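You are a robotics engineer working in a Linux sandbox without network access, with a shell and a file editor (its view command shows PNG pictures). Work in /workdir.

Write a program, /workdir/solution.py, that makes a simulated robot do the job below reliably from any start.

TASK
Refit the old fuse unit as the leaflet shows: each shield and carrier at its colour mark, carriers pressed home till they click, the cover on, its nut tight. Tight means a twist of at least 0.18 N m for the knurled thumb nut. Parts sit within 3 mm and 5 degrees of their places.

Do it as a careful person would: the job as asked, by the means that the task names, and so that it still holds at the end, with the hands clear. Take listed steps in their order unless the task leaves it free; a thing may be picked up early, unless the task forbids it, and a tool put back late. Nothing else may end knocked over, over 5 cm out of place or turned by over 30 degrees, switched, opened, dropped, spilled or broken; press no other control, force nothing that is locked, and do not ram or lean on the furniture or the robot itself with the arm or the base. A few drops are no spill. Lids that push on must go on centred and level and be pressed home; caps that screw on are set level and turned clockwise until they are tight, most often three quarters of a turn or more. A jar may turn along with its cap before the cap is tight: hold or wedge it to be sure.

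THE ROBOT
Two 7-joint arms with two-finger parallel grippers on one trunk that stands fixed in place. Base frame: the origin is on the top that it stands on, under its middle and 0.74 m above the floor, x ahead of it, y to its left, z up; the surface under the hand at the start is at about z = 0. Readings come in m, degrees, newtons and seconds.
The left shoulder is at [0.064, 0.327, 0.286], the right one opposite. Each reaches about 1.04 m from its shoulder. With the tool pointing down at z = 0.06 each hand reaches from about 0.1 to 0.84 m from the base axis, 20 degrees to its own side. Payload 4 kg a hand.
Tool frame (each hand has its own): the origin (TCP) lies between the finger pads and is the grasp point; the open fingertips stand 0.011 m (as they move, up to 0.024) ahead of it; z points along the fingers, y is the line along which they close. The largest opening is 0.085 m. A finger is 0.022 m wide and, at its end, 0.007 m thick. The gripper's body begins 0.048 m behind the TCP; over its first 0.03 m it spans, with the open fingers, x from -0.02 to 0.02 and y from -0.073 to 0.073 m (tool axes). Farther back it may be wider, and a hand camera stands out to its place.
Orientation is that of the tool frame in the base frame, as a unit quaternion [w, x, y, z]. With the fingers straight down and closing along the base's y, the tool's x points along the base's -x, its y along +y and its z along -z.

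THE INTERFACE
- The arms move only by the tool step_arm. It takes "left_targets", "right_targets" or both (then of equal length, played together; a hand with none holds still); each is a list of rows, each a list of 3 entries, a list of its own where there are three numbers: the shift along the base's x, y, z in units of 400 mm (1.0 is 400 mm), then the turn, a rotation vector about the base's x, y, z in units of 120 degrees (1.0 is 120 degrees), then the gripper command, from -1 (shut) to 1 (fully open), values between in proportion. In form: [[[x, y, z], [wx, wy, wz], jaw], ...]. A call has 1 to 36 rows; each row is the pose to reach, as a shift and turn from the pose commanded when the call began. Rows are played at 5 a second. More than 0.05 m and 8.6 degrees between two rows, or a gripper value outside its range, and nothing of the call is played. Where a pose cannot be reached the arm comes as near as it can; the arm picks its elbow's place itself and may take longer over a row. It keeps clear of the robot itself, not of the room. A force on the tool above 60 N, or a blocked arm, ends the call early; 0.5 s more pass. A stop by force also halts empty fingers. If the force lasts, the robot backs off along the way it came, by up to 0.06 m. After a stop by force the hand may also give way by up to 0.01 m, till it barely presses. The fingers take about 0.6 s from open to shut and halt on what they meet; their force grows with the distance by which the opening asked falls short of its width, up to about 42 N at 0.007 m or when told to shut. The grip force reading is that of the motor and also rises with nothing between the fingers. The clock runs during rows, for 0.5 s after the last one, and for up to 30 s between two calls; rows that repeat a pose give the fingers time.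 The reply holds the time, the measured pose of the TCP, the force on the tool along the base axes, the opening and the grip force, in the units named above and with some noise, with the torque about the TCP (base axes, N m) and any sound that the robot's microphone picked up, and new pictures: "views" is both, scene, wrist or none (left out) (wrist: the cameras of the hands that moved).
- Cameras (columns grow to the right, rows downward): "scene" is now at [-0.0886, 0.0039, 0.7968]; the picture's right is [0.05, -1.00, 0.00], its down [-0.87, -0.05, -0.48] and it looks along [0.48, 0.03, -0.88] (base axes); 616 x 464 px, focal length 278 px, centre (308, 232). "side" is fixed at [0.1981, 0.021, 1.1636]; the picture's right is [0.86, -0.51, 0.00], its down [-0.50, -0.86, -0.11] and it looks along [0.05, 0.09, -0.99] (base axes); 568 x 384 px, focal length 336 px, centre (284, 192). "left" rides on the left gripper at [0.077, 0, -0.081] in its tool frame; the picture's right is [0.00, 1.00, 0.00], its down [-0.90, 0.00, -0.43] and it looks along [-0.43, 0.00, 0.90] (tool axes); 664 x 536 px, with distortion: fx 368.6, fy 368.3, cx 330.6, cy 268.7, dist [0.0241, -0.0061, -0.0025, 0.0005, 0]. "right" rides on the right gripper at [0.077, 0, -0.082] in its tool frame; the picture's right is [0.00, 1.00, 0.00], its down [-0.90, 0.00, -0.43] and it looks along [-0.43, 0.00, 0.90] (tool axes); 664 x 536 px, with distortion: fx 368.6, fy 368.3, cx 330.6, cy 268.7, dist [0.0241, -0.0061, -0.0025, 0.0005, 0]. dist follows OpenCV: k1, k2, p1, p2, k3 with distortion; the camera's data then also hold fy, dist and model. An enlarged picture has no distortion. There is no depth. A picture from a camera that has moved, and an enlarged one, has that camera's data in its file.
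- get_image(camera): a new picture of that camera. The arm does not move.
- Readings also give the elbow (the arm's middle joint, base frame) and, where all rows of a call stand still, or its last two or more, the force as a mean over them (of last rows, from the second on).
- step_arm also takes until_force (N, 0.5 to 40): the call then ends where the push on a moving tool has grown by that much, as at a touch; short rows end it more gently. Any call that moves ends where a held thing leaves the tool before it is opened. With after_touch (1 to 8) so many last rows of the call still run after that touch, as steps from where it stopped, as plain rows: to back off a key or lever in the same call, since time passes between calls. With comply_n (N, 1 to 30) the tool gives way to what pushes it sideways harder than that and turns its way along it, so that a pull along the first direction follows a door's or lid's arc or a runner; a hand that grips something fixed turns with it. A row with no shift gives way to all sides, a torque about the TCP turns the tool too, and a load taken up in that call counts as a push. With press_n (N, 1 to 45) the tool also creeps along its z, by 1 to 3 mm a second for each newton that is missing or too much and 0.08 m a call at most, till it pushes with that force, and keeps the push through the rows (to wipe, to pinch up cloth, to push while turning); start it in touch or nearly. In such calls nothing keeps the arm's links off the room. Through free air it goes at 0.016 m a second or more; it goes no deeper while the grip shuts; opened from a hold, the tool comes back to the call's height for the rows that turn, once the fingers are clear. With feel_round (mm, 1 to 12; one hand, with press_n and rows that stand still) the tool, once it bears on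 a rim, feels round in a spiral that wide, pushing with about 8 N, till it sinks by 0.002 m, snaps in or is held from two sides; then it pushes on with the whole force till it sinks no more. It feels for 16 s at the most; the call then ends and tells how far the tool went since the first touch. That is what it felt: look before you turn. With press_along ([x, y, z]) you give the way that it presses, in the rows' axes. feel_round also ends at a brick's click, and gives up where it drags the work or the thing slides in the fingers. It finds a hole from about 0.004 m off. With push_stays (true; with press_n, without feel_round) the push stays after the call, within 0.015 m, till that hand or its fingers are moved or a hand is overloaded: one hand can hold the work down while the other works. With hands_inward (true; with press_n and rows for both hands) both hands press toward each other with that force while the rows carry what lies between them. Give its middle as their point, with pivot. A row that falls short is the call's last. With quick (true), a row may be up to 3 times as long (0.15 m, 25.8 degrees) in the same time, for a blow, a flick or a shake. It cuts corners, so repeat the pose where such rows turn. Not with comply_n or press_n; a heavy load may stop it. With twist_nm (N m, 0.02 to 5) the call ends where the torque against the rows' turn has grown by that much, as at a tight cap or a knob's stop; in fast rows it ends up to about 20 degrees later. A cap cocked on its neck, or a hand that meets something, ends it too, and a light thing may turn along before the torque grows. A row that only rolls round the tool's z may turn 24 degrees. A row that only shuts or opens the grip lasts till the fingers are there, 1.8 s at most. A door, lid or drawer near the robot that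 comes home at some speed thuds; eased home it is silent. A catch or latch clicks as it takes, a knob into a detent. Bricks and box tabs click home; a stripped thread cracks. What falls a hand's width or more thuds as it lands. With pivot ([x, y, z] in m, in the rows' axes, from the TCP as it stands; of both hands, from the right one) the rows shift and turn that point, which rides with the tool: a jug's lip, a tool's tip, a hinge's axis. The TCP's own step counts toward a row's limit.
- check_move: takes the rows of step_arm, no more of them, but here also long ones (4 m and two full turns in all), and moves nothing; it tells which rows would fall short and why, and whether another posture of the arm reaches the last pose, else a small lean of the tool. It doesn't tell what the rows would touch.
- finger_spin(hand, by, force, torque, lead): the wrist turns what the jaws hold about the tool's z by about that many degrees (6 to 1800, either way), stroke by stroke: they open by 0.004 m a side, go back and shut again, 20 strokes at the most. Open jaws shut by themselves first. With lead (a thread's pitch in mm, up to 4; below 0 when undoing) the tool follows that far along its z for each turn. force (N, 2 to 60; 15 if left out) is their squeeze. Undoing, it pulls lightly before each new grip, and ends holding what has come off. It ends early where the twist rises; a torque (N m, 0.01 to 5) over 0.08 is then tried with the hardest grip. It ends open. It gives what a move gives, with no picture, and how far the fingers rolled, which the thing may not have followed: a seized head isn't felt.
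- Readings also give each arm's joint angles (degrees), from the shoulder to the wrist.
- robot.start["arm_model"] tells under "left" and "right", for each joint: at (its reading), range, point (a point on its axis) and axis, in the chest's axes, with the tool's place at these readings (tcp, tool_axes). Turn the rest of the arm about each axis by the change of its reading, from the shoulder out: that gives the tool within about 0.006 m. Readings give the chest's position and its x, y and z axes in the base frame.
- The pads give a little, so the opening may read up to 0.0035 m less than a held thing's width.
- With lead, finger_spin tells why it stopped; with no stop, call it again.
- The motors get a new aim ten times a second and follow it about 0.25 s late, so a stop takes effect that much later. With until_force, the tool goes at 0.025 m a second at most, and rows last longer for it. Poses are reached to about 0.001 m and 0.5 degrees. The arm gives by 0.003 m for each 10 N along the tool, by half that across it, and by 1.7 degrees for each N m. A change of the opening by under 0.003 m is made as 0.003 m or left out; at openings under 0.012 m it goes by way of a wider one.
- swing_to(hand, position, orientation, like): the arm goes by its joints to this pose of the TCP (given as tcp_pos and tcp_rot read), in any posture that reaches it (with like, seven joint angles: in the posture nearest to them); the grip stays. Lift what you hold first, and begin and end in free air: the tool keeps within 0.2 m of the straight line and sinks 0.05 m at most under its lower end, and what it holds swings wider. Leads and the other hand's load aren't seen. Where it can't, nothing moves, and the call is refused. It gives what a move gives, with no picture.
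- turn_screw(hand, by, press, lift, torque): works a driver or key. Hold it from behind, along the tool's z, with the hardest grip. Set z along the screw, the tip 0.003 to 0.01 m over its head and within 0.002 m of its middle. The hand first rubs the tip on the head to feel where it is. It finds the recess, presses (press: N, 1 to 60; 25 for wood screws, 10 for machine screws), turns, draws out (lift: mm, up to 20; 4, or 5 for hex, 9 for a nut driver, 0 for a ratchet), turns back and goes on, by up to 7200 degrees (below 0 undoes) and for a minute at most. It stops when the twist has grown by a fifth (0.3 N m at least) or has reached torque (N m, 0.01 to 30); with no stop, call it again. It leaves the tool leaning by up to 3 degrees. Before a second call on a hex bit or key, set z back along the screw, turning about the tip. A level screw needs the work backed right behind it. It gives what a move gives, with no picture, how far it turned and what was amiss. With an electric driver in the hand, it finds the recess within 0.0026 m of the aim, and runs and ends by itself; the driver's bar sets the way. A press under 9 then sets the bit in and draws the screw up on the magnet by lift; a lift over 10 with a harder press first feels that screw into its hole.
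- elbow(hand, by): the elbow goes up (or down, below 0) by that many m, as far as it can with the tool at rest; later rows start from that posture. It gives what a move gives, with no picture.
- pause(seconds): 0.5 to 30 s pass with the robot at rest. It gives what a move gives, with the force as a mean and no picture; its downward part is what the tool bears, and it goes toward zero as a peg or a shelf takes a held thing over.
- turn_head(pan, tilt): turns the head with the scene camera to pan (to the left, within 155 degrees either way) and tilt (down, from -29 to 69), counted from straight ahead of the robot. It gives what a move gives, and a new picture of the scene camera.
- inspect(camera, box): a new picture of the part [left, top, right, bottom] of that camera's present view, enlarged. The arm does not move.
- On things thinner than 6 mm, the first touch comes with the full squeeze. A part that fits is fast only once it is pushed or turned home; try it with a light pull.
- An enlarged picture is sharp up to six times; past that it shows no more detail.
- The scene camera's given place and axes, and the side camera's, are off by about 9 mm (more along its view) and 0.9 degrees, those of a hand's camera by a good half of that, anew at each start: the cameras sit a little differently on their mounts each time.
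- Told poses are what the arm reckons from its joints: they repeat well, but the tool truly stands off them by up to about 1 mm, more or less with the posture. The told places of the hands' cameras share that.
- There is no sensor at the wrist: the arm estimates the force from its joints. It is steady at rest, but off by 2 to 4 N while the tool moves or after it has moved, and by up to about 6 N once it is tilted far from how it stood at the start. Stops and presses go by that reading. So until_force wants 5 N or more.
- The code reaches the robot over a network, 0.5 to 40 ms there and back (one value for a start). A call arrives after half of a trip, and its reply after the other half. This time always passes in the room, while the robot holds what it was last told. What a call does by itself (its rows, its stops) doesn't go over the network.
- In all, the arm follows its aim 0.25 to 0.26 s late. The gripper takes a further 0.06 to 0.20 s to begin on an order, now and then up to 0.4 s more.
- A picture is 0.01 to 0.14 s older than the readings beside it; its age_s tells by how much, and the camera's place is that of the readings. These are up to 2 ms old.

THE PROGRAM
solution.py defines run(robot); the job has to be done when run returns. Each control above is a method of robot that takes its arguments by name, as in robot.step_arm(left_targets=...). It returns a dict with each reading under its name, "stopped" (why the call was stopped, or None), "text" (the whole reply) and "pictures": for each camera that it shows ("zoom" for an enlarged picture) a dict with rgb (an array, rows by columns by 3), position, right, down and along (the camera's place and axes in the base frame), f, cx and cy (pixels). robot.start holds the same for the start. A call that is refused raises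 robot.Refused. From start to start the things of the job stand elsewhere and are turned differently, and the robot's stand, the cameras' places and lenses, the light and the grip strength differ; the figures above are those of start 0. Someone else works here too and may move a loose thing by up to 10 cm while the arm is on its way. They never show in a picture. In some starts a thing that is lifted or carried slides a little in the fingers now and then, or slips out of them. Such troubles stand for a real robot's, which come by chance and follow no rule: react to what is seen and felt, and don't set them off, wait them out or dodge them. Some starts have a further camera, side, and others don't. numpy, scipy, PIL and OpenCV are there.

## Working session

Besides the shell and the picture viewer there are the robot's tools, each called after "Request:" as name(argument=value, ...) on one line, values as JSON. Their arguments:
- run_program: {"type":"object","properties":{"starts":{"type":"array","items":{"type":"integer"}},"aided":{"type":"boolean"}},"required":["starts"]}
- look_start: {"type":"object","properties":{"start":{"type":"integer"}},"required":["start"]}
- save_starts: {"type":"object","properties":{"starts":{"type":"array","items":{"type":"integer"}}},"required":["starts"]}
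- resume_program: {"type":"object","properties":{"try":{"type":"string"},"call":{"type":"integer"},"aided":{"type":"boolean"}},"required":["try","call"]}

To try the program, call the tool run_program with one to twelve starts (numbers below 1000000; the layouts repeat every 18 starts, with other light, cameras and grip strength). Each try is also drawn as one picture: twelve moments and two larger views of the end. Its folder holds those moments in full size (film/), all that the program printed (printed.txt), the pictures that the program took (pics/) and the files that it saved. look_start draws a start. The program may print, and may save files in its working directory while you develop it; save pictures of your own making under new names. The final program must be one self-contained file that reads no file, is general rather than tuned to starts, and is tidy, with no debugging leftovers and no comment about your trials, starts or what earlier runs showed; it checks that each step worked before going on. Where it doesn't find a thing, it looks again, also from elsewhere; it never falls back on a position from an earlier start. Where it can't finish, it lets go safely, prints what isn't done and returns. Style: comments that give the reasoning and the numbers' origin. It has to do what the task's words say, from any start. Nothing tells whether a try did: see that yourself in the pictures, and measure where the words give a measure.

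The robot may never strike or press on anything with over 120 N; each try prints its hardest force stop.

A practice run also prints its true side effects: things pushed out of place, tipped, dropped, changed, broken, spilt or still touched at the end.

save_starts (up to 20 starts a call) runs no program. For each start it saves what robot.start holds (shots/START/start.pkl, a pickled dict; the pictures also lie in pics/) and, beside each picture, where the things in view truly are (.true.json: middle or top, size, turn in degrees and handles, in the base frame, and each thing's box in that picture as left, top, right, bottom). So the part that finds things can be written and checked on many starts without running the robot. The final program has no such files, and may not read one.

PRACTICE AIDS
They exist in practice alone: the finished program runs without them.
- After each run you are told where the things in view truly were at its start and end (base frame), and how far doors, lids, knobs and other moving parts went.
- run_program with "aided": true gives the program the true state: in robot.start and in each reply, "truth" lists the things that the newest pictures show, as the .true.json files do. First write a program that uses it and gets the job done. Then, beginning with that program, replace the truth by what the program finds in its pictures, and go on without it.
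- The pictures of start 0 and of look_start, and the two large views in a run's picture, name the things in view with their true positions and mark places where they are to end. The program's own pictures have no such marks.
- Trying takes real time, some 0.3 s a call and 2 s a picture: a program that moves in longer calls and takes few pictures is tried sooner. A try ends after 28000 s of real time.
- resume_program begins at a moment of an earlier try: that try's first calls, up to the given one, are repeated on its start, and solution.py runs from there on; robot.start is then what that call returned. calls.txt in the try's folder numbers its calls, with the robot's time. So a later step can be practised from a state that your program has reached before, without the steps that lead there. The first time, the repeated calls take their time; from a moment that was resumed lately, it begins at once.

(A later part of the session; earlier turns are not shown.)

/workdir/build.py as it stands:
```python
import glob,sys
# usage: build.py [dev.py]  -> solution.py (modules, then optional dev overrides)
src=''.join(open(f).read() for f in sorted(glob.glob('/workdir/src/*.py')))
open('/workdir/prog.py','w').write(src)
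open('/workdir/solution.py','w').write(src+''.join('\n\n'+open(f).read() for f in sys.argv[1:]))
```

Request:
run_program(starts=[42,43,44,45,46,47,48,49,50,51,52,53])

```text
start 42: the program ran to its end; ended at 1469 s after 759 calls; force stops 0; side effects: none; picture: runs/029_start42/film.png
truly, at the start (base frame, m): fuse shield middle [0.091, 0.011, 0.006], turned -130.0 degrees; fuse shield middle [0.235, 0.381, 0.006], turned 131.0 degrees; fuse shield middle [0.126, 0.155, 0.006], turned -59.0 degrees; fuse shield middle [0.264, 0.195, 0.006], turned 37.0 degrees; fuse shield middle [0.011, 0.202, 0.006], turned 60.0 degrees; fuse shield middle [0.275, 0.271, 0.006], turned -121.0 degrees; fuse cover middle [0.423, 0.226, 0.029], turned -83.0 degrees; fuse carrier middle [0.422, -0.401, 0.026], turned -102.0 degrees; fuse carrier middle [0.075, -0.171, 0.011], turned 48.0 degrees; fuse carrier middle [0.411, -0.453, 0.026], turned -102.0 degrees; fuse carrier middle [0.168, -0.324, 0.011], turned 37.0 degrees; fuse carrier middle [0.136, -0.409, 0.011], turned 77.0 degrees; fuse carrier middle [0.433, -0.349, 0.026], turned -102.0 degrees; knurled thumb nut middle [0.138, -0.59, 0.008], turned -96.0 degrees; fuse unit leaflet middle [0.598, 0.002, 0.133], turned -91.0 degrees; carrier holder middle [0.382, -0.393, 0.011], turned -102.0 degrees
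truly, at the end (base frame, m): fuse shield middle [0.295, 0.083, 0.044], turned -90.0 degrees; fuse shield middle [0.295, 0.04, 0.044], turned 90.0 degrees; fuse shield middle [0.295, -0.001, 0.044], turned -90.0 degrees; fuse shield middle [0.295, -0.05, 0.044], turned 90.0 degrees; fuse shield middle [0.295, -0.091, 0.044], turned -90.0 degrees; fuse shield middle [0.295, -0.133, 0.044], turned -90.0 degrees; fuse cover middle [0.295, -0.024, 0.071], turned -90.0 degrees; fuse carrier middle [0.295, 0.084, 0.054], turned -90.0 degrees; fuse carrier middle [0.295, 0.04, 0.054], turned -90.0 degrees; fuse carrier middle [0.295, 0.0, 0.054], turned -90.0 degrees; fuse carrier middle [0.295, -0.05, 0.054], turned 90.0 degrees; fuse carrier middle [0.295, -0.09, 0.054], turned -91.0 degrees; fuse carrier middle [0.295, -0.132, 0.054], turned -90.0 degrees; knurled thumb nut middle [0.295, -0.025, 0.093], turned -14.0 degrees
The fuse unit is refitted.

start 43: the program ran to its end; ended at 1285 s after 696 calls; force stops 0; side effects: none; picture: runs/029_start43/film.png
truly, at the start (base frame, m): fuse shield middle [0.118, 0.076, 0.006], turned -64.0 degrees; fuse shield middle [0.359, 0.336, 0.006], turned -60.0 degrees; fuse shield middle [0.255, 0.193, 0.006], turned -82.0 degrees; fuse shield middle [0.228, 0.13, 0.006], turned -67.0 degrees; fuse shield middle [0.343, 0.241, 0.006], turned -11.0 degrees; fuse shield middle [0.394, 0.112, 0.006], turned -12.0 degrees; fuse cover middle [0.551, 0.194, 0.029], turned -46.0 degrees; fuse carrier middle [0.363, -0.459, 0.026], turned -90.0 degrees; fuse carrier middle [0.226, -0.384, 0.011], turned 36.0 degrees; fuse carrier middle [0.318, -0.593, 0.011], turned 49.0 degrees; fuse carrier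 middle [0.149, -0.416, 0.011], turned -135.0 degrees; fuse carrier middle [0.199, -0.611, 0.011], turned -2.0 degrees; fuse carrier middle [0.363, -0.406, 0.026], turned -90.0 degrees; knurled thumb nut middle [0.27, -0.683, 0.008], turned -5.0 degrees; carrier holder middle [0.322, -0.46, 0.011], turned -90.0 degrees
truly, at the end (base frame, m): fuse shield middle [0.295, -0.016, 0.044], turned -90.0 degrees; fuse shield middle [0.295, -0.06, 0.044], turned -90.0 degrees; fuse shield middle [0.295, -0.101, 0.044], turned -90.0 degrees; fuse shield middle [0.295, -0.149, 0.044], turned -90.0 degrees; fuse shield middle [0.295, -0.191, 0.044], turned -90.0 degrees; fuse shield middle [0.295, -0.233, 0.044], turned -89.0 degrees; fuse cover middle [0.296, -0.126, 0.071], turned -90.0 degrees; fuse carrier middle [0.295, -0.016, 0.054], turned -90.0 degrees; fuse carrier middle [0.295, -0.06, 0.054], turned -90.0 degrees; fuse carrier middle [0.295, -0.1, 0.054], turned -90.0 degrees; fuse carrier middle [0.295, -0.149, 0.054], turned 90.0 degrees; fuse carrier middle [0.295, -0.191, 0.054], turned 89.0 degrees; fuse carrier middle [0.295, -0.233, 0.054], turned -90.0 degrees; knurled thumb nut middle [0.295, -0.125, 0.093], turned 61.0 degrees
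Trying again: no clear way for the right arm
The fuse unit is refitted.

start 44: the program ran to its end; ended at 1423 s after 750 calls; force stops 0; side effects: none; picture: runs/029_start44/film.png
truly, at the start (base frame, m): fuse shield middle [0.205, 0.418, 0.006], turned -62.0 degrees; fuse shield middle [0.334, 0.589, 0.006], turned 174.0 degrees; fuse shield middle [0.075, 0.519, 0.006], turned 101.0 degrees; fuse shield middle [0.356, 0.403, 0.006], turned -86.0 degrees; fuse shield middle [0.116, 0.445, 0.006], turned 52.0 degrees; fuse shield middle [0.339, 0.503, 0.006], turned -63.0 degrees; fuse cover middle [0.458, 0.49, 0.029], turned -97.0 degrees; fuse carrier middle [0.354, -0.148, 0.026], turned -87.0 degrees; fuse carrier middle [0.148, -0.016, 0.011], turned -61.0 degrees; fuse carrier middle [0.46, -0.144, 0.011], turned -17.0 degrees; fuse carrier middle [0.272, -0.152, 0.026], turned -87.0 degrees; fuse carrier middle [0.305, -0.279, 0.011], turned -33.0 degrees; fuse carrier middle [0.351, -0.095, 0.026], turned -87.0 degrees; knurled thumb nut middle [0.197, -0.334, 0.008], turned -5.0 degrees; fuse unit leaflet middle [0.63, 0.121, 0.133], turned -92.0 degrees; carrier holder middle [0.313, -0.15, 0.011], turned -87.0 degrees
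truly, at the end (base frame, m): fuse shield middle [0.295, 0.283, 0.044], turned -90.0 degrees; fuse shield middle [0.295, 0.24, 0.044], turned 90.0 degrees; fuse shield middle [0.295, 0.199, 0.044], turned 90.0 degrees; fuse shield middle [0.295, 0.151, 0.044], turned -90.0 degrees; fuse shield middle [0.295, 0.109, 0.044], turned -90.0 degrees; fuse shield middle [0.295, 0.067, 0.044], turned -90.0 degrees; fuse cover middle [0.295, 0.174, 0.071], turned -90.0 degrees; fuse carrier middle [0.295, 0.284, 0.054], turned -90.0 degrees; fuse carrier middle [0.295, 0.24, 0.054], turned 90.0 degrees; fuse carrier middle [0.295, 0.2, 0.054], turned 90.0 degrees; fuse carrier middle [0.295, 0.15, 0.054], turned -90.0 degrees; fuse carrier middle [0.295, 0.109, 0.054], turned -90.0 degrees; fuse carrier middle [0.295, 0.067, 0.054], turned -90.0 degrees; knurled thumb nut middle [0.295, 0.175, 0.093], turned 63.0 degrees
The fuse unit is refitted.

start 45: the program ran to its end; ended at 252 s after 129 calls; force stops 0; side effects: none; picture: runs/029_start45/film.png
truly, at the start (base frame, m): fuse shield middle [0.162, 0.329, 0.006], turned 162.0 degrees; fuse shield middle [0.339, 0.654, 0.006], turned -129.0 degrees; fuse shield middle [0.072, 0.48, 0.006], turned 78.0 degrees; fuse shield middle [0.236, 0.517, 0.006], turned -98.0 degrees; fuse shield middle [0.106, 0.56, 0.006], turned 172.0 degrees; fuse shield middle [0.335, 0.52, 0.006], turned -74.0 degrees; fuse cover middle [0.526, 0.6, 0.029], turned -136.0 degrees; fuse carrier middle [0.364, -0.071, 0.026], turned -63.0 degrees; fuse carrier middle [0.267, -0.06, 0.026], turned -63.0 degrees; fuse carrier middle [0.387, -0.118, 0.026], turned -63.0 degrees; fuse carrier middle [0.104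, -0.005, 0.011], turned -164.0 degrees; fuse carrier middle [0.116, -0.119, 0.011], turned -10.0 degrees; fuse carrier middle [0.34, -0.024, 0.026], turned -63.0 degrees; knurled thumb nut middle [0.273, -0.234, 0.008], turned -156.0 degrees; carrier holder middle [0.327, -0.089, 0.011], turned -63.0 degrees; fuse unit leaflet middle [0.616, 0.146, 0.133], turned -81.0 degrees
truly, at the end (base frame, m): fuse shield middle [0.42, 0.18, 0.006], turned 0.0 degrees; fuse shield middle [0.339, 0.654, 0.006], turned -129.0 degrees; fuse shield middle [0.072, 0.48, 0.006], turned 78.0 degrees; fuse shield middle [0.236, 0.517, 0.006], turned -98.0 degrees; fuse shield middle [0.106, 0.56, 0.006], turned 172.0 degrees; fuse shield middle [0.295, 0.167, 0.044], turned -91.0 degrees; fuse cover middle [0.526, 0.6, 0.029], turned -136.0 degrees; fuse carrier middle [0.364, -0.071, 0.026], turned -63.0 degrees; fuse carrier middle [0.267, -0.06, 0.026], turned -63.0 degrees; fuse carrier middle [0.387, -0.118, 0.026], turned -63.0 degrees; fuse carrier middle [0.104, -0.005, 0.011], turned -164.0 degrees; fuse carrier middle [0.116, -0.119, 0.011], turned -10.0 degrees; fuse carrier middle [0.34, -0.024, 0.026], turned -63.0 degrees; knurled thumb nut middle [0.273, -0.234, 0.008], turned -156.0 degrees; fuse unit leaflet middle [0.616, 0.146, 0.133], turned -81.0 degrees; carrier holder middle [0.327, -0.089, 0.011], turned -63.0 degrees
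Looking from elsewhere: the unit cannot be made out
Trying again: no clear way for the right arm
Trying again: no clear way for the right arm
Trying again: no clear way for the right arm
Trying again: no clear way for the right arm
Trying again: no clear way for the right arm
Trying again: no clear way for the right arm
Trying again: no clear way for the right arm
Trying again: no clear way for the right arm
Trying again: no clear way for the right arm
Trying again: no clear way for the right arm
Trying again: no clear way for the right arm
Trying again: no clear way for the right arm
Trying again: no clear way for the right arm
Trying again: no clear way for the right arm
Trying again: no clear way for the right arm
Trying again: no clear way for the right arm
Trying again: no clear way for the right arm
Trying again: no clear way for the right arm
Trying again: no clear way for the right arm
Trying again: no clear way for the right arm
Trying again: no clear way for the right arm
Trying again: no clear way for the right arm
Trying again: no clear way for the right arm
Trying again: no clear way for the right arm
Trying again: no clear way for the right arm
Trying again: no clear way for the right arm
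Trying again: no clear way for the right arm
Trying again: no clear way for the right arm
Trying again: no clear way for the right arm
Trying again: no clear way for the right arm
Trying again: no clear way for the right arm
Trying again: no clear way for the right arm
Trying again: no clear way for the right arm
Trying again: no clear way for the right arm
Trying again: no clear way for the right arm
Trying again: no clear way for the right arm
Trying again: no clear way for the right arm
Trying again: no clear way for the right arm
Trying again: no clear way for the right arm
Trying again: no clear way for the right arm
Trying again: no clear way for the right arm
Trying again: no clear way for the right arm
Trying again: no clear way for the right arm
Trying again: no clear way for the right arm
Trying again: no clear way for the right arm
Stopped: no clear way for the right arm
Not done: white shield, grey shield, red shield, green shield, blue shield, white carrier, grey carrier, red carrier, green carrier, blue carrier, yellow carrier, cover, nut

start 46: the program ran to its end; ended at 1236 s after 662 calls; force stops 0; side effects: none; picture: runs/029_start46/film.png
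truly, at the start (base frame, m): fuse shield middle [0.087, 0.047, 0.006], turned -27.0 degrees; fuse shield middle [0.353, 0.188, 0.006], turned -91.0 degrees; fuse shield middle [0.152, 0.159, 0.006], turned 53.0 degrees; fuse shield middle [0.354, 0.12, 0.006], turned -69.0 degrees; fuse shield middle [0.323, 0.313, 0.006], turned 132.0 degrees; fuse shield middle [0.265, 0.164, 0.006], turned -125.0 degrees; fuse cover middle [0.496, 0.203, 0.029], turned 84.0 degrees; fuse carrier middle [0.346, -0.458, 0.026], turned -90.0 degrees; fuse carrier middle [0.262, -0.361, 0.022], turned -106.0 degrees; fuse carrier middle [0.452, -0.524, 0.011], turned 94.0 degrees; fuse carrier middle [0.156, -0.409, 0.022], turned -167.0 degrees; fuse carrier middle [0.264, -0.511, 0.026], turned -90.0 degrees; fuse carrier middle [0.435, -0.398, 0.011], turned -42.0 degrees; knurled thumb nut middle [0.192, -0.54, 0.008], turned 76.0 degrees; fuse unit leaflet middle [0.603, -0.199, 0.133], turned -85.0 degrees; carrier holder middle [0.305, -0.458, 0.011], turned -90.0 degrees
truly, at the end (base frame, m): fuse shield middle [0.295, -0.017, 0.044], turned 90.0 degrees; fuse shield middle [0.295, -0.06, 0.044], turned -90.0 degrees; fuse shield middle [0.295, -0.101, 0.044], turned 90.0 degrees; fuse shield middle [0.295, -0.149, 0.044], turned -90.0 degrees; fuse shield middle [0.295, -0.191, 0.044], turned 90.0 degrees; fuse shield middle [0.295, -0.234, 0.044], turned -90.0 degrees; fuse cover middle [0.296, -0.124, 0.071], turned 90.0 degrees; fuse carrier middle [0.295, -0.016, 0.054], turned -90.0 degrees; fuse carrier middle [0.295, -0.06, 0.054], turned -90.0 degrees; fuse carrier middle [0.295, -0.1, 0.054], turned 90.0 degrees; fuse carrier middle [0.295, -0.149, 0.054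], turned -90.0 degrees; fuse carrier middle [0.295, -0.19, 0.054], turned -90.0 degrees; fuse carrier middle [0.295, -0.234, 0.054], turned 90.0 degrees; knurled thumb nut middle [0.295, -0.125, 0.093], turned 170.0 degrees
The fuse unit is refitted.

start 47: the program ran to its end; ended at 1209 s after 635 calls; force stops 0; side effects: none; picture: runs/029_start47/film.png
truly, at the start (base frame, m): fuse shield middle [0.078, -0.107, 0.006], turned -107.0 degrees; fuse shield middle [0.304, 0.163, 0.006], turned 167.0 degrees; fuse shield middle [0.184, 0.056, 0.006], turned -154.0 degrees; fuse shield middle [0.322, -0.014, 0.006], turned -91.0 degrees; fuse shield middle [0.131, 0.175, 0.006], turned 27.0 degrees; fuse shield middle [0.273, 0.079, 0.006], turned 148.0 degrees; fuse cover middle [0.43, 0.055, 0.029], turned 96.0 degrees; fuse carrier middle [0.491, -0.483, 0.011], turned -67.0 degrees; fuse carrier middle [0.252, -0.527, 0.026], turned -98.0 degrees; fuse carrier middle [0.319, -0.643, 0.026], turned -98.0 degrees; fuse carrier middle [0.245, -0.579, 0.026], turned -98.0 degrees; fuse carrier middle [0.238, -0.632, 0.026], turned -98.0 degrees; fuse carrier middle [0.406, -0.544, 0.011], turned 90.0 degrees; knurled thumb nut middle [0.119, -0.617, 0.008], turned -111.0 degrees; fuse unit leaflet middle [0.61, -0.204, 0.133], turned -94.0 degrees; carrier holder middle [0.285, -0.585, 0.011], turned -98.0 degrees
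truly, at the end (base frame, m): fuse shield middle [0.295, -0.117, 0.044], turned -90.0 degrees; fuse shield middle [0.295, -0.159, 0.044], turned 90.0 degrees; fuse shield middle [0.295, -0.201, 0.044], turned -90.0 degrees; fuse shield middle [0.295, -0.249, 0.044], turned -90.0 degrees; fuse shield middle [0.295, -0.291, 0.044], turned 90.0 degrees; fuse shield middle [0.295, -0.333, 0.044], turned 90.0 degrees; fuse cover middle [0.296, -0.224, 0.071], turned 90.0 degrees; fuse carrier middle [0.295, -0.116, 0.054], turned -90.0 degrees; fuse carrier middle [0.295, -0.158, 0.054], turned -90.0 degrees; fuse carrier middle [0.295, -0.2, 0.054], turned -90.0 degrees; fuse carrier middle [0.295, -0.248, 0.054], turned -90.0 degrees; fuse carrier middle [0.295, -0.292, 0.054], turned -91.0 degrees; fuse carrier middle [0.295, -0.333, 0.054], turned -90.0 degrees; knurled thumb nut middle [0.295, -0.225, 0.093], turned -40.0 degrees; carrier holder middle [0.285, -0.585, 0.011], turned -98.0 degrees
Trying again: the white shield left the fingers
Trying again: the grey shield left the fingers
The fuse unit is refitted.

start 48: the program ran to its end; ended at 1327 s after 726 calls; force stops 0; side effects: none; picture: runs/029_start48/film.png
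truly, at the start (base frame, m): fuse shield middle [0.132, -0.006, 0.006], turned 177.0 degrees; fuse shield middle [0.386, 0.129, 0.006], turned -30.0 degrees; fuse shield middle [0.125, 0.087, 0.006], turned -18.0 degrees; fuse shield middle [0.232, 0.102, 0.006], turned -84.0 degrees; fuse shield middle [0.092, 0.176, 0.006], turned 54.0 degrees; fuse shield middle [0.255, 0.216, 0.006], turned -41.0 degrees; fuse cover middle [0.523, 0.152, 0.029], turned -67.0 degrees; fuse carrier middle [0.346, -0.458, 0.026], turned -90.0 degrees; fuse carrier middle [0.189, -0.36, 0.011], turned -54.0 degrees; fuse carrier middle [0.467, -0.519, 0.011], turned 97.0 degrees; fuse carrier middle [0.264, -0.458, 0.026], turned -90.0 degrees; fuse carrier middle [0.264, -0.511, 0.026], turned -90.0 degrees; fuse carrier middle [0.414, -0.336, 0.011], turned 172.0 degrees; knurled thumb nut middle [0.221, -0.582, 0.008], turned -29.0 degrees; carrier holder middle [0.305, -0.458, 0.011], turned -90.0 degrees; fuse unit leaflet middle [0.577, -0.229, 0.133], turned -82.0 degrees
truly, at the end (base frame, m): fuse shield middle [0.295, -0.016, 0.044], turned 90.0 degrees; fuse shield middle [0.295, -0.059, 0.044], turned -90.0 degrees; fuse shield middle [0.295, -0.101, 0.044], turned -90.0 degrees; fuse shield middle [0.295, -0.149, 0.044], turned -90.0 degrees; fuse shield middle [0.295, -0.191, 0.044], turned -91.0 degrees; fuse shield middle [0.295, -0.232, 0.044], turned -90.0 degrees; fuse cover middle [0.294, -0.124, 0.071], turned 90.0 degrees; fuse carrier middle [0.295, -0.016, 0.054], turned -90.0 degrees; fuse carrier middle [0.295, -0.058, 0.054], turned 90.0 degrees; fuse carrier middle [0.295, -0.1, 0.054], turned 91.0 degrees; fuse carrier middle [0.295, -0.148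, 0.054], turned -90.0 degrees; fuse carrier middle [0.295, -0.19, 0.054], turned -91.0 degrees; fuse carrier middle [0.295, -0.232, 0.054], turned -90.0 degrees; knurled thumb nut middle [0.295, -0.125, 0.093], turned 60.0 degrees
Trying again: the yellow shield left the fingers
Trying again: the yellow shield left the fingers
Trying again: the red carrier left the fingers
Trying again: the cover left the fingers
The fuse unit is refitted.

start 49: the program ran to its end; ended at 1393 s after 722 calls; force stops 0; side effects: none; picture: runs/029_start49/film.png
truly, at the start (base frame, m): fuse shield middle [0.163, -0.034, 0.006], turned 18.0 degrees; fuse shield middle [0.352, 0.363, 0.006], turned 171.0 degrees; fuse shield middle [0.068, 0.1, 0.006], turned 137.0 degrees; fuse shield middle [0.209, 0.114, 0.006], turned -165.0 degrees; fuse shield middle [0.289, 0.315, 0.006], turned -15.0 degrees; fuse shield middle [0.278, 0.222, 0.006], turned 172.0 degrees; fuse cover middle [0.425, 0.154, 0.029], turned -75.0 degrees; fuse carrier middle [0.346, -0.458, 0.026], turned -90.0 degrees; fuse carrier middle [0.164, -0.34, 0.011], turned 84.0 degrees; fuse carrier middle [0.346, -0.511, 0.026], turned -90.0 degrees; fuse carrier middle [0.119, -0.436, 0.011], turned -169.0 degrees; fuse carrier middle [0.129, -0.51, 0.011], turned -93.0 degrees; fuse carrier middle [0.346, -0.405, 0.026], turned -90.0 degrees; fuse unit leaflet middle [0.501, -0.27, 0.133], turned -94.0 degrees; carrier holder middle [0.305, -0.458, 0.011], turned -90.0 degrees
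truly, at the end (base frame, m): fuse shield middle [0.295, -0.017, 0.044], turned 90.0 degrees; fuse shield middle [0.295, -0.059, 0.044], turned 90.0 degrees; fuse shield middle [0.295, -0.101, 0.044], turned 90.0 degrees; fuse shield middle [0.295, -0.149, 0.044], turned 90.0 degrees; fuse shield middle [0.295, -0.191, 0.044], turned -90.0 degrees; fuse shield middle [0.295, -0.233, 0.044], turned 89.0 degrees; fuse cover middle [0.294, -0.125, 0.071], turned -90.0 degrees; fuse carrier middle [0.295, -0.016, 0.054], turned -91.0 degrees; fuse carrier middle [0.295, -0.058, 0.054], turned 90.0 degrees; fuse carrier middle [0.295, -0.1, 0.054], turned -90.0 degrees; fuse carrier middle [0.295, -0.148, 0.054], turned -90.0 degrees; fuse carrier middle [0.295, -0.19, 0.054], turned -91.0 degrees; fuse carrier middle [0.295, -0.233, 0.054], turned -91.0 degrees; knurled thumb nut middle [0.295, -0.125, 0.093], turned 17.0 degrees
Trying again: the fingers did not close on the grey carrier
The fuse unit is refitted.

start 50: the program ran to its end; ended at 1732 s after 992 calls; force stops 0; side effects: none; picture: runs/029_start50/film.png
truly, at the start (base frame, m): fuse shield middle [0.158, 0.332, 0.006], turned 44.0 degrees; fuse shield middle [0.365, 0.576, 0.006], turned 132.0 degrees; fuse shield middle [0.198, 0.452, 0.006], turned 34.0 degrees; fuse shield middle [0.301, 0.388, 0.006], turned -23.0 degrees; fuse shield middle [0.263, 0.566, 0.006], turned -91.0 degrees; fuse shield middle [0.371, 0.493, 0.006], turned -87.0 degrees; fuse cover middle [0.507, 0.493, 0.029], turned 103.0 degrees; fuse carrier middle [0.389, -0.135, 0.026], turned -76.0 degrees; fuse carrier middle [0.154, 0.003, 0.011], turned -120.0 degrees; fuse carrier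 middle [0.402, -0.187, 0.026], turned -76.0 degrees; fuse carrier middle [0.054, -0.115, 0.011], turned -71.0 degrees; fuse carrier middle [0.086, -0.221, 0.011], turned 46.0 degrees; fuse carrier middle [0.376, -0.084, 0.026], turned -76.0 degrees; knurled thumb nut middle [0.251, -0.322, 0.008], turned -27.0 degrees; fuse unit leaflet middle [0.599, 0.06, 0.133], turned -79.0 degrees; carrier holder middle [0.35, -0.146, 0.011], turned -76.0 degrees
truly, at the end (base frame, m): fuse shield middle [0.295, 0.282, 0.044], turned 90.0 degrees; fuse shield middle [0.295, 0.24, 0.044], turned 90.0 degrees; fuse shield middle [0.295, 0.199, 0.044], turned 90.0 degrees; fuse shield middle [0.295, 0.151, 0.044], turned -90.0 degrees; fuse shield middle [0.295, 0.109, 0.044], turned 90.0 degrees; fuse shield middle [0.295, 0.066, 0.044], turned -90.0 degrees; fuse cover middle [0.296, 0.174, 0.071], turned 90.0 degrees; fuse carrier middle [0.295, 0.282, 0.054], turned -90.0 degrees; fuse carrier middle [0.295, 0.24, 0.054], turned -90.0 degrees; fuse carrier middle [0.295, 0.199, 0.054], turned -90.0 degrees; fuse carrier middle [0.295, 0.15, 0.054], turned -90.0 degrees; fuse carrier middle [0.295, 0.11, 0.054], turned 90.0 degrees; fuse carrier middle [0.295, 0.066, 0.054], turned -90.0 degrees; knurled thumb nut middle [0.295, 0.175, 0.093], turned 41.0 degrees
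Trying again: the green carrier left the fingers
Trying again: the grey carrier left the fingers
Trying again: the fingers did not close on the green carrier
Trying again: the grey carrier is nowhere to be seen
Trying again: the green carrier gets no nearer to its seat
Trying again: the grey carrier left the fingers
The fuse unit is refitted.

start 51: the program ran to its end; ended at 1195 s after 634 calls; force stops 0; side effects: none; picture: runs/029_start51/film.png
truly, at the start (base frame, m): fuse shield middle [0.147, -0.155, 0.006], turned 136.0 degrees; fuse shield middle [0.327, 0.154, 0.006], turned 164.0 degrees; fuse shield middle [0.158, -0.048, 0.006], turned -103.0 degrees; fuse shield middle [0.259, 0.031, 0.006], turned -175.0 degrees; fuse shield middle [0.23, 0.105, 0.006], turned -103.0 degrees; fuse shield middle [0.315, 0.062, 0.006], turned -90.0 degrees; fuse cover middle [0.496, 0.085, 0.029], turned 144.0 degrees; fuse carrier middle [0.346, -0.558, 0.026], turned -90.0 degrees; fuse carrier middle [0.234, -0.502, 0.026], turned 81.0 degrees; fuse carrier middle [0.453, -0.639, 0.011], turned 36.0 degrees; fuse carrier middle [0.124, -0.57, 0.011], turned -143.0 degrees; fuse carrier middle [0.317, -0.659, 0.011], turned -93.0 degrees; fuse carrier middle [0.346, -0.505, 0.026], turned -90.0 degrees; knurled thumb nut middle [0.373, -0.759, 0.008], turned -39.0 degrees; fuse unit leaflet middle [0.535, -0.338, 0.133], turned -78.0 degrees; carrier holder middle [0.305, -0.558, 0.011], turned -90.0 degrees
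truly, at the end (base frame, m): fuse shield middle [0.295, -0.117, 0.044], turned 90.0 degrees; fuse shield middle [0.295, -0.159, 0.044], turned 90.0 degrees; fuse shield middle [0.295, -0.201, 0.044], turned -90.0 degrees; fuse shield middle [0.295, -0.249, 0.044], turned 90.0 degrees; fuse shield middle [0.295, -0.291, 0.044], turned -90.0 degrees; fuse shield middle [0.295, -0.333, 0.044], turned -90.0 degrees; fuse cover middle [0.294, -0.224, 0.071], turned 90.0 degrees; fuse carrier middle [0.295, -0.116, 0.054], turned -90.0 degrees; fuse carrier middle [0.295, -0.159, 0.054], turned 89.0 degrees; fuse carrier middle [0.295, -0.2, 0.054], turned 90.0 degrees; fuse carrier middle [0.295, -0.248, 0.054], turned -90.0 degrees; fuse carrier middle [0.295, -0.291, 0.054], turned -90.0 degrees; fuse carrier middle [0.295, -0.333, 0.054], turned -91.0 degrees; knurled thumb nut middle [0.295, -0.225, 0.093], turned 36.0 degrees; carrier holder middle [0.304, -0.558, 0.011], turned -90.0 degrees
Looking from elsewhere: the unit cannot be made out
Trying again: the fingers did not close on the green shield
The fuse unit is refitted.

start 52: the program ran to its end; ended at 1563 s after 871 calls; force stops 0; side effects: none; picture: runs/029_start52/film.png
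truly, at the start (base frame, m): fuse shield middle [0.118, 0.169, 0.006], turned -130.0 degrees; fuse shield middle [0.253, 0.44, 0.006], turned 112.0 degrees; fuse shield middle [0.047, 0.249, 0.006], turned -77.0 degrees; fuse shield middle [0.374, 0.173, 0.006], turned -160.0 degrees; fuse shield middle [0.152, 0.359, 0.006], turned 19.0 degrees; fuse shield middle [0.226, 0.214, 0.006], turned -107.0 degrees; fuse cover middle [0.489, 0.267, 0.029], turned -74.0 degrees; fuse carrier middle [0.418, -0.315, 0.011], turned -177.0 degrees; fuse carrier middle [0.15, -0.246, 0.011], turned -17.0 degrees; fuse carrier middle [0.421, -0.395, 0.011], turned -86.0 degrees; fuse carrier middle [0.264, -0.358, 0.026], turned -90.0 degrees; fuse carrier middle [0.264, -0.411, 0.026], turned -90.0 degrees; fuse carrier middle [0.409, -0.131, 0.011], turned -155.0 degrees; knurled thumb nut middle [0.277, -0.513, 0.008], turned 107.0 degrees; fuse unit leaflet middle [0.565, -0.112, 0.133], turned -90.0 degrees; carrier holder middle [0.305, -0.358, 0.011], turned -90.0 degrees
truly, at the end (base frame, m): fuse shield middle [0.295, 0.082, 0.044], turned -90.0 degrees; fuse shield middle [0.295, 0.04, 0.044], turned 90.0 degrees; fuse shield middle [0.295, -0.002, 0.044], turned -90.0 degrees; fuse shield middle [0.295, -0.05, 0.044], turned 90.0 degrees; fuse shield middle [0.295, -0.091, 0.044], turned 90.0 degrees; fuse shield middle [0.295, -0.134, 0.044], turned -90.0 degrees; fuse cover middle [0.295, -0.025, 0.071], turned -90.0 degrees; fuse carrier middle [0.295, 0.082, 0.054], turned -90.0 degrees; fuse carrier middle [0.295, 0.04, 0.054], turned 90.0 degrees; fuse carrier middle [0.295, -0.002, 0.054], turned 90.0 degrees; fuse carrier middle [0.295, -0.05,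 0.054], turned -90.0 degrees; fuse carrier middle [0.295, -0.091, 0.054], turned -90.0 degrees; fuse carrier middle [0.295, -0.134, 0.054], turned -90.0 degrees; knurled thumb nut middle [0.295, -0.025, 0.093], turned 171.0 degrees
Trying again: the white carrier left the fingers
Trying again: no clear way for the left arm
Trying again: no clear way for the left arm
The fuse unit is refitted.

start 53: the program ran to its end; ended at 1684 s after 930 calls; force stops 0; side effects: none; picture: runs/029_start53/film.png
truly, at the start (base frame, m): fuse shield middle [0.124, 0.194, 0.006], turned 118.0 degrees; fuse shield middle [0.23, 0.509, 0.006], turned -156.0 degrees; fuse shield middle [0.157, 0.261, 0.006], turned -68.0 degrees; fuse shield middle [0.306, 0.302, 0.006], turned 97.0 degrees; fuse shield middle [0.305, 0.437, 0.006], turned -173.0 degrees; fuse shield middle [0.379, 0.398, 0.006], turned -119.0 degrees; fuse cover middle [0.545, 0.284, 0.029], turned -60.0 degrees; fuse carrier middle [0.417, -0.239, 0.011], turned 110.0 degrees; fuse carrier middle [0.207, -0.186, 0.026], turned -104.0 degrees; fuse carrier middle [0.439, -0.366, 0.011], turned 139.0 degrees; fuse carrier middle [0.194, -0.238, 0.026], turned -104.0 degrees; fuse carrier middle [0.285, -0.4, 0.011], turned -99.0 degrees; fuse carrier middle [0.364, -0.158, 0.022], turned -14.0 degrees; knurled thumb nut middle [0.335, -0.473, 0.008], turned -126.0 degrees; fuse unit leaflet middle [0.575, -0.078, 0.133], turned -90.0 degrees; carrier holder middle [0.234, -0.248, 0.011], turned -104.0 degrees
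truly, at the end (base frame, m): fuse shield middle [0.295, 0.182, 0.044], turned 90.0 degrees; fuse shield middle [0.295, 0.14, 0.044], turned 90.0 degrees; fuse shield middle [0.295, 0.098, 0.044], turned -90.0 degrees; fuse shield middle [0.295, 0.05, 0.044], turned 90.0 degrees; fuse shield middle [0.295, 0.008, 0.044], turned 90.0 degrees; fuse shield middle [0.295, -0.033, 0.044], turned 90.0 degrees; fuse cover middle [0.295, 0.076, 0.071], turned -90.0 degrees; fuse carrier middle [0.295, 0.182, 0.054], turned -90.0 degrees; fuse carrier middle [0.295, 0.14, 0.054], turned -90.0 degrees; fuse carrier middle [0.295, 0.098, 0.054], turned -90.0 degrees; fuse carrier middle [0.295, 0.05, 0.054], turned -90.0 degrees; fuse carrier middle [0.295, 0.008, 0.054], turned -90.0 degrees; fuse carrier middle [0.295, -0.034, 0.054], turned -90.0 degrees; knurled thumb nut middle [0.295, 0.075, 0.093], turned -49.0 degrees
Trying again: the blue carrier left the fingers
Trying again: the blue carrier left the fingers
Trying again: the blue carrier gets no nearer to its seat
Trying again: the blue carrier left the fingers
Trying again: the blue carrier gets no nearer to its seat
Trying again: the blue carrier gets no nearer to its seat
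Trying again: the cover left the fingers
The fuse unit is refitted.
```

```bash
cd /workdir; tail -12 runs/029_start45/calls.txt | cut -c1-330; ls runs/029_start45 runs/029_start45/pics | head -30; python3 build.py snap.py dev.py
```

```text
116 234.3 s step_arm
117 234.3 s get_image
118 236.2 s step_arm
119 237.5 s get_image
120 239.1 s get_image
121 241.4 s get_image
122 243.0 s get_image
123 244.6 s get_image
124 246.3 s get_image
125 247.9 s get_image
126 250.3 s get_image
127 251.9 s get_image
runs/029_start45:
calls.txt
film
film.png
pics
printed.txt
solution.py

runs/029_start45/pics:
000_left.json
000_left.png
000_right.json
000_right.png
000_scene.json
000_scene.png
000_side.json
000_side.png
006_scene.json
006_scene.png
007_scene.json
007_scene.png
008_zoom.json
008_zoom.png
010_left.json
010_left.png
013_left.json
013_left.png
016_left.json
016_left.png
020_left.json
```

View /workdir/runs/029_start45/film.png

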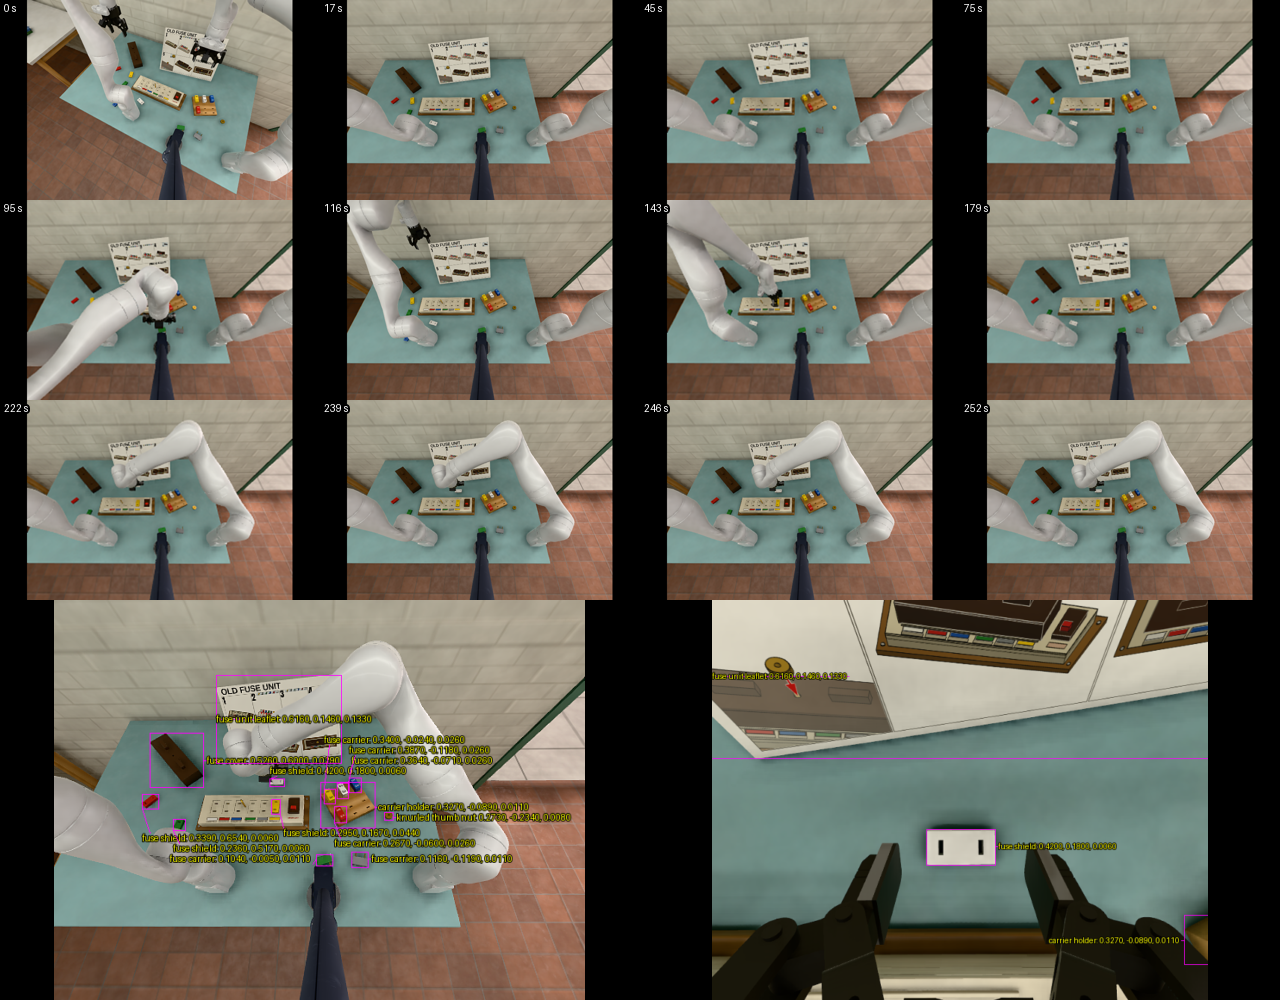

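Request:
run_program(starts=[45])

```text
start 45: the program ran to its end; ended at 1405 s after 879 calls; force stops 0; side effects: none; picture: runs/030_start45/film.png
truly, at the start (base frame, m): fuse shield middle [0.162, 0.329, 0.006], turned 162.0 degrees; fuse shield middle [0.339, 0.654, 0.006], turned -129.0 degrees; fuse shield middle [0.072, 0.48, 0.006], turned 78.0 degrees; fuse shield middle [0.236, 0.517, 0.006], turned -98.0 degrees; fuse shield middle [0.106, 0.56, 0.006], turned 172.0 degrees; fuse shield middle [0.335, 0.52, 0.006], turned -74.0 degrees; fuse cover middle [0.526, 0.6, 0.029], turned -136.0 degrees; fuse carrier middle [0.364, -0.071, 0.026], turned -63.0 degrees; fuse carrier middle [0.267, -0.06, 0.026], turned -63.0 degrees; fuse carrier middle [0.387, -0.118, 0.026], turned -63.0 degrees; fuse carrier middle [0.104, -0.005, 0.011], turned -164.0 degrees; fuse carrier middle [0.116, -0.119, 0.011], turned -10.0 degrees; fuse carrier middle [0.34, -0.024, 0.026], turned -63.0 degrees; knurled thumb nut middle [0.273, -0.234, 0.008], turned -156.0 degrees; carrier holder middle [0.327, -0.089, 0.011], turned -63.0 degrees; fuse unit leaflet middle [0.616, 0.146, 0.133], turned -81.0 degrees
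truly, at the end (base frame, m): fuse shield middle [0.295, 0.383, 0.044], turned 90.0 degrees; fuse shield middle [0.295, 0.34, 0.044], turned -90.0 degrees; fuse shield middle [0.295, 0.299, 0.044], turned 90.0 degrees; fuse shield middle [0.295, 0.251, 0.044], turned -90.0 degrees; fuse shield middle [0.295, 0.209, 0.044], turned -90.0 degrees; fuse shield middle [0.295, 0.167, 0.044], turned -90.0 degrees; fuse cover middle [0.526, 0.6, 0.029], turned -136.0 degrees; fuse carrier middle [0.295, 0.384, 0.054], turned 90.0 degrees; fuse carrier middle [0.267, -0.06, 0.026], turned -63.0 degrees; fuse carrier middle [0.295, 0.298, 0.054], turned -91.0 degrees; fuse carrier middle [0.295, 0.252, 0.054], turned -90.0 degrees; fuse carrier middle [0.295, 0.21, 0.054], turned 91.0 degrees; fuse carrier middle [0.295, 0.166, 0.054], turned -90.0 degrees; knurled thumb nut middle [0.273, -0.234, 0.008], turned -156.0 degrees
t32 c12 Looking from elsewhere: the unit cannot be made out
t1052 c608 Trying again: the red carrier is nowhere to be seen
t1093 c635 Trying again: the red carrier is nowhere to be seen
t1135 c669 Trying again: the red carrier is nowhere to be seen
t1178 c703 Trying again: the red carrier is nowhere to be seen
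t1220 c737 Trying again: the red carrier is nowhere to be seen
t1261 c771 Trying again: the red carrier is nowhere to be seen
t1303 c805 Looking from elsewhere: no clear way for the left arm
t1313 c809 Trying again: the red carrier is nowhere to be seen
t1359 c844 Trying again: the red carrier is nowhere to be seen
t1401 c878 Trying again: the red carrier is nowhere to be seen
t1405 c879 Not done: red carrier, cover, nut
real 1211 cpu 121 sim 1404.9
```

```bash
cd /workdir; export OMP_NUM_THREADS=1 OPENBLAS_NUM_THREADS=1; python3 build.py; grep -n "rd.ca\|advance\|calib\|Looking" runs/030_start45/log.txt | cut -c1-250 | head -70
```

```text
1:Looking from elsewhere: the unit cannot be made out
2:calib left 3 [ -2.9  13.8 -10.4] [18.7  3.7 -1.9] unit [295.4 275.9  41.9] -90.13 t 37.6
3:calib right 3 [-1.9 -1.5 -7.8] [-0.1  1.5  1.6] unit [294.6 274.6  41.9] -90.14 t 65.2
27:[s24 c53 t122] === advance red shield
43:[s31 c85 t174] === advance white shield
53:[s37 c113 t220] === advance white shield
69:[s44 c147 t282] === advance grey shield
79:[s50 c174 t325] === advance grey shield
95:[s57 c203 t377] === advance green shield
117:[s66 c245 t460] === advance yellow shield
133:[s73 c276 t512] === advance blue shield
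143:[s79 c300 t549] === advance blue shield
158:[s86 c331 t606] === advance yellow carrier
178:[s93 c364 t657] === advance white carrier
198:[s100 c397 t707] === advance green carrier
208:[s106 c424 t754] === advance green carrier
221:[s113 c454 t810] === advance green carrier
241:[s120 c487 t859] === advance blue carrier
261:[s127 c520 t911] === advance grey carrier
271:[s133 c546 t956] === advance grey carrier
290:[s140 c580 t1009] === advance red carrier
314:[s156 c608 t1052] === advance red carrier
345:[s179 c643 t1098] === advance red carrier
376:[s202 c677 t1139] === advance red carrier
407:[s225 c711 t1182] === advance red carrier
438:[s248 c745 t1224] === advance red carrier
469:[s271 c779 t1266] === advance red carrier
493:Looking from elsewhere: no clear way for the left arm
503:[s295 c818 t1322] === advance red carrier
534:[s318 c852 t1363] === advance red carrier
```

```bash
cd /workdir; grep -n "glance lf" runs/030_start45/log.txt | sed 's/.*\[s\([0-9]*\).*lf\[\(.*\)\] .*/\1:\2/' | tr -s ' ' | awk -F: '$2!=p{print; p=$2}' | tr '\n' '|'; echo; sed -n '/advance red carrier/,$p' runs/030_start45/log.txt | head -40 | cut -c1-230; cat t12.py t13.py
```

```text
9:523.3 129.3|
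[s140 c580 t1009] === advance red carrier
[s141 c581 t1009] glance lf[523.3 129.3] 0.1s .hoF(327,-89,10|0.89) .coF(529,602,21|0.80)
[s142 c584 t1017] glance lf[523.3 129.3] 0.1s .hoF(327,-89,10|0.90) .coF(529,602,21|0.81)
[s143 c585 t1017] study 0.4s .coF(527,600,21|0.87)
[s144 c586 t1017] study 0.1s 
[s145 c587 t1017] study 0.4s .hoF(326,-90,10|0.41) .coF(527,601,21|0.81)
[s146 c588 t1017] study 0.1s .hoF(326,-90,10|0.38)
[s147 c589 t1017] study 0.3s .hoF(327,-90,10|0.99) .nuF(271,-234,10|1.00)
[s148 c590 t1017] study 0.3s .hoF(327,-90,9|0.97) .nuF(271,-234,10|1.00)
peek [150. 510.   0.]
[s149 c592 t1021] study 0.5s rd.shF(295,342,44|0.70)
peek [220. 760.   0.]
[s150 c594 t1025] study 0.1s 
peek [ 90. 430.   0.]
[s151 c596 t1027] study 0.5s 
peek [90. 10.  0.]
[s152 c599 t1033] study 0.1s 
peek [350. 880.   0.]
[s153 c602 t1040] study 0.1s 
peek [ 130. -370.    0.]
[s154 c605 t1046] study 0.1s 
peek [660. 410.   0.]
[s155 c608 t1052] study 0.1s .coF(526,602,19|0.34)
Trying again: the red carrier is nowhere to be seen
[s156 c608 t1052] === advance red carrier
[s157 c609 t1052] glance lf[523.3 129.3] 0.1s .hoF(328,-89,9|0.97) .coF(529,602,21|0.21)
[s158 c611 t1057] glance lf[523.3 129.3] 0.1s .hoF(328,-89,9|0.95) .coF(529,602,21|0.79)
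[s159 c612 t1057] study 0.1s .coF(527,601,20|0.87)
[s160 c613 t1057] study 0.4s 
[s161 c614 t1057] study 0.1s .hoF(327,-90,9|0.41) .coF(528,601,20|0.81)
[s162 c615 t1057] study 0.4s .hoF(327,-90,9|0.38)
[s163 c616 t1057] study 0.3s .hoF(327,-90,9|1.00) .nuF(271,-234,10|1.00)
[s164 c617 t1057] study 0.3s .hoF(327,-90,9|0.99) .nuF(271,-234,10|1.00)
peek [150. 510.   0.]
[s165 c619 t1062] study 0.5s rd.shF(296,342,44|0.58)
peek [220. 760.   0.]
[s166 c621 t1065] study 0.1s 
peek [ 90. 430.   0.]
[s167 c623 t1067] study 0.4s 
peek [90. 10.  0.]
from sv import *
# t12.py run:start:snap ... -> pictures with what study finds now
ims=[]
for a in sys.argv[1:]:
    r,s,i=a.split(':'); sc,v,d=snap(rundir(r,s),i)
    f=sc.bench.study(v,**d.get('k',{})) if d['tag'] in('study','glance') else []
    print(a,d['tag'],' '.join(map(short,f))); ims.append(cv2.resize(show(sc,v,f),(664,536)))
sheet(ims,3,sc=0.9)
from sv import *
import prog
# t13.py run:start:snap : prints the guesses of explain_blob
G=explain_blob.__globals__
bp,ft=G['best_pose'],G['fit_thing']
def ft2(view,kind,pose,*a,**k):
    r=ft(view,kind,pose,*a,**k)
    if kind not in (HOLDER,COVER): print('    fit',short(Thing(kind,'',r[0],r[1])),'score',[round(s) for s,p in L if p is pose])
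    return r
L=[]
def bp2(*a):
    r=bp(*a); L.append(r); return r
G['best_pose'],G['fit_thing']=bp2,ft2
ims=[]
for a in sys.argv[1:]:
    r,s,i=a.split(':'); sc,v,d=snap(rundir(r,s),i); c=sc.bench.cleaned(v)
    f=sc.bench.study(v); print(a,' '.join(map(short,f))); ims+=[show(sc,v,f),cls(c)]
sheet(ims,4 if len(ims)>2 else 2,sc=0.7 if len(ims)>2 else 1)
```

```bash
cd /workdir; export OMP_NUM_THREADS=1 OPENBLAS_NUM_THREADS=1; sed -n 1,27p runs/030_start45/log.txt | cut -c1-250; python3 t13.py 30:45:147 30:45:148
```

```text
Looking from elsewhere: the unit cannot be made out
calib left 3 [ -2.9  13.8 -10.4] [18.7  3.7 -1.9] unit [295.4 275.9  41.9] -90.13 t 37.6
calib right 3 [-1.9 -1.5 -7.8] [-0.1  1.5  1.6] unit [294.6 274.6  41.9] -90.14 t 65.2
[s9 c27 t75] glance lf[523.3 129.3] 0.1s .hoF(327,-89,11|0.75) .coF(528,601,21|0.81)
[s10 c28 t75] study 0.8s .coF(527,600,21|0.88) we.caF(154,316,31|0.61) yw.shF(336,521,6|1.00)
[s11 c29 t75] study 0.7s we.caF(154,316,31|0.60) yw.shF(336,521,6|1.00)
[s12 c30 t75] study 1.1s .hoF(326,-90,11|0.27) .coF(527,600,21|0.82) we.shF(162,329,6|0.84) we.caF(363,-71,35|0.37) yw.caF(339,-24,35|0.97) yw.shF(336,521,6|1.00)
[s13 c31 t75] study 1.1s .hoF(326,-90,11|0.26) gn.caF(109,-2,31|0.41) we.shF(162,329,6|0.80) yw.caF(339,-24,35|0.91) yw.shF(336,521,6|1.00)
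[s14 c32 t75] study 1.0s .hoF(326,-90,10|0.88) be.caF(387,-119,35|0.86) we.caF(363,-71,35|0.97) yw.caF(339,-24,35|0.98) .nuF(271,-234,10|1.00)
[s15 c33 t75] study 1.2s .hoF(327,-90,10|0.82) gn.caF(109,-2,31|0.39) gy.caS(106,-118,11|0.82) we.caF(363,-71,34|0.51) yw.caF(339,-24,34|0.90) .nuF(271,-234,10|1.00)
peek [150. 510.   0.]
[s16 c35 t84] study 1.3s gn.shF(237,518,6|0.99) be.shF(75,483,6|0.91) gy.shF(108,562,6|0.83) yw.caF(330,525,31|0.36)
peek [220. 770.   0.]
[s17 c37 t88] study 0.8s rd.shF(341,656,6|0.99) gy.shF(112,569,6|0.67) yw.shF(336,525,6|1.00)
peek [90. 10.  0.]
[s18 c40 t95] study 0.5s gn.caS(115,-3,11|0.99) gy.caS(110,-119,11|0.88)
peek [360. 890.   0.]
[s19 c43 t101] study 0.3s rd.shF(340,666,6|0.97)
peek [410. -50.   0.]
[s20 c46 t108] study 1.1s .hoF(329,-90,8|0.51) be.caF(389,-118,34|0.85) we.caF(366,-71,34|0.95) yw.caF(343,-24,34|0.98)
peek [ 130. -370.    0.]
[s21 c48 t113] study 0.1s 
peek [650. 720.   0.]
[s22 c51 t119] study 0.1s .coF(527,601,19|0.27)
peek [660. 410.   0.]
[s23 c53 t122] study 0.1s 
[s24 c53 t122] === advance red shield
    fit .nuF(271,-234,10|1.00) score [360]
    fit .nuE(269,-232,13|0.58) score [298]
    fit .shE(263,-229,26|0.45) score [258]
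    fit .caE(260,-227,24|0.28) score [118]
30:45:147 .hoF(327,-90,10|0.99) .nuF(271,-234,10|1.00)
    fit .nuF(271,-234,10|1.00) score [346]
    fit .nuE(269,-232,13|0.53) score [294]
    fit .shE(263,-230,26|0.48) score [252]
    fit .caE(260,-227,24|0.25) score [112]
30:45:148 .hoF(327,-90,9|0.97) .nuF(271,-234,10|1.00)
```

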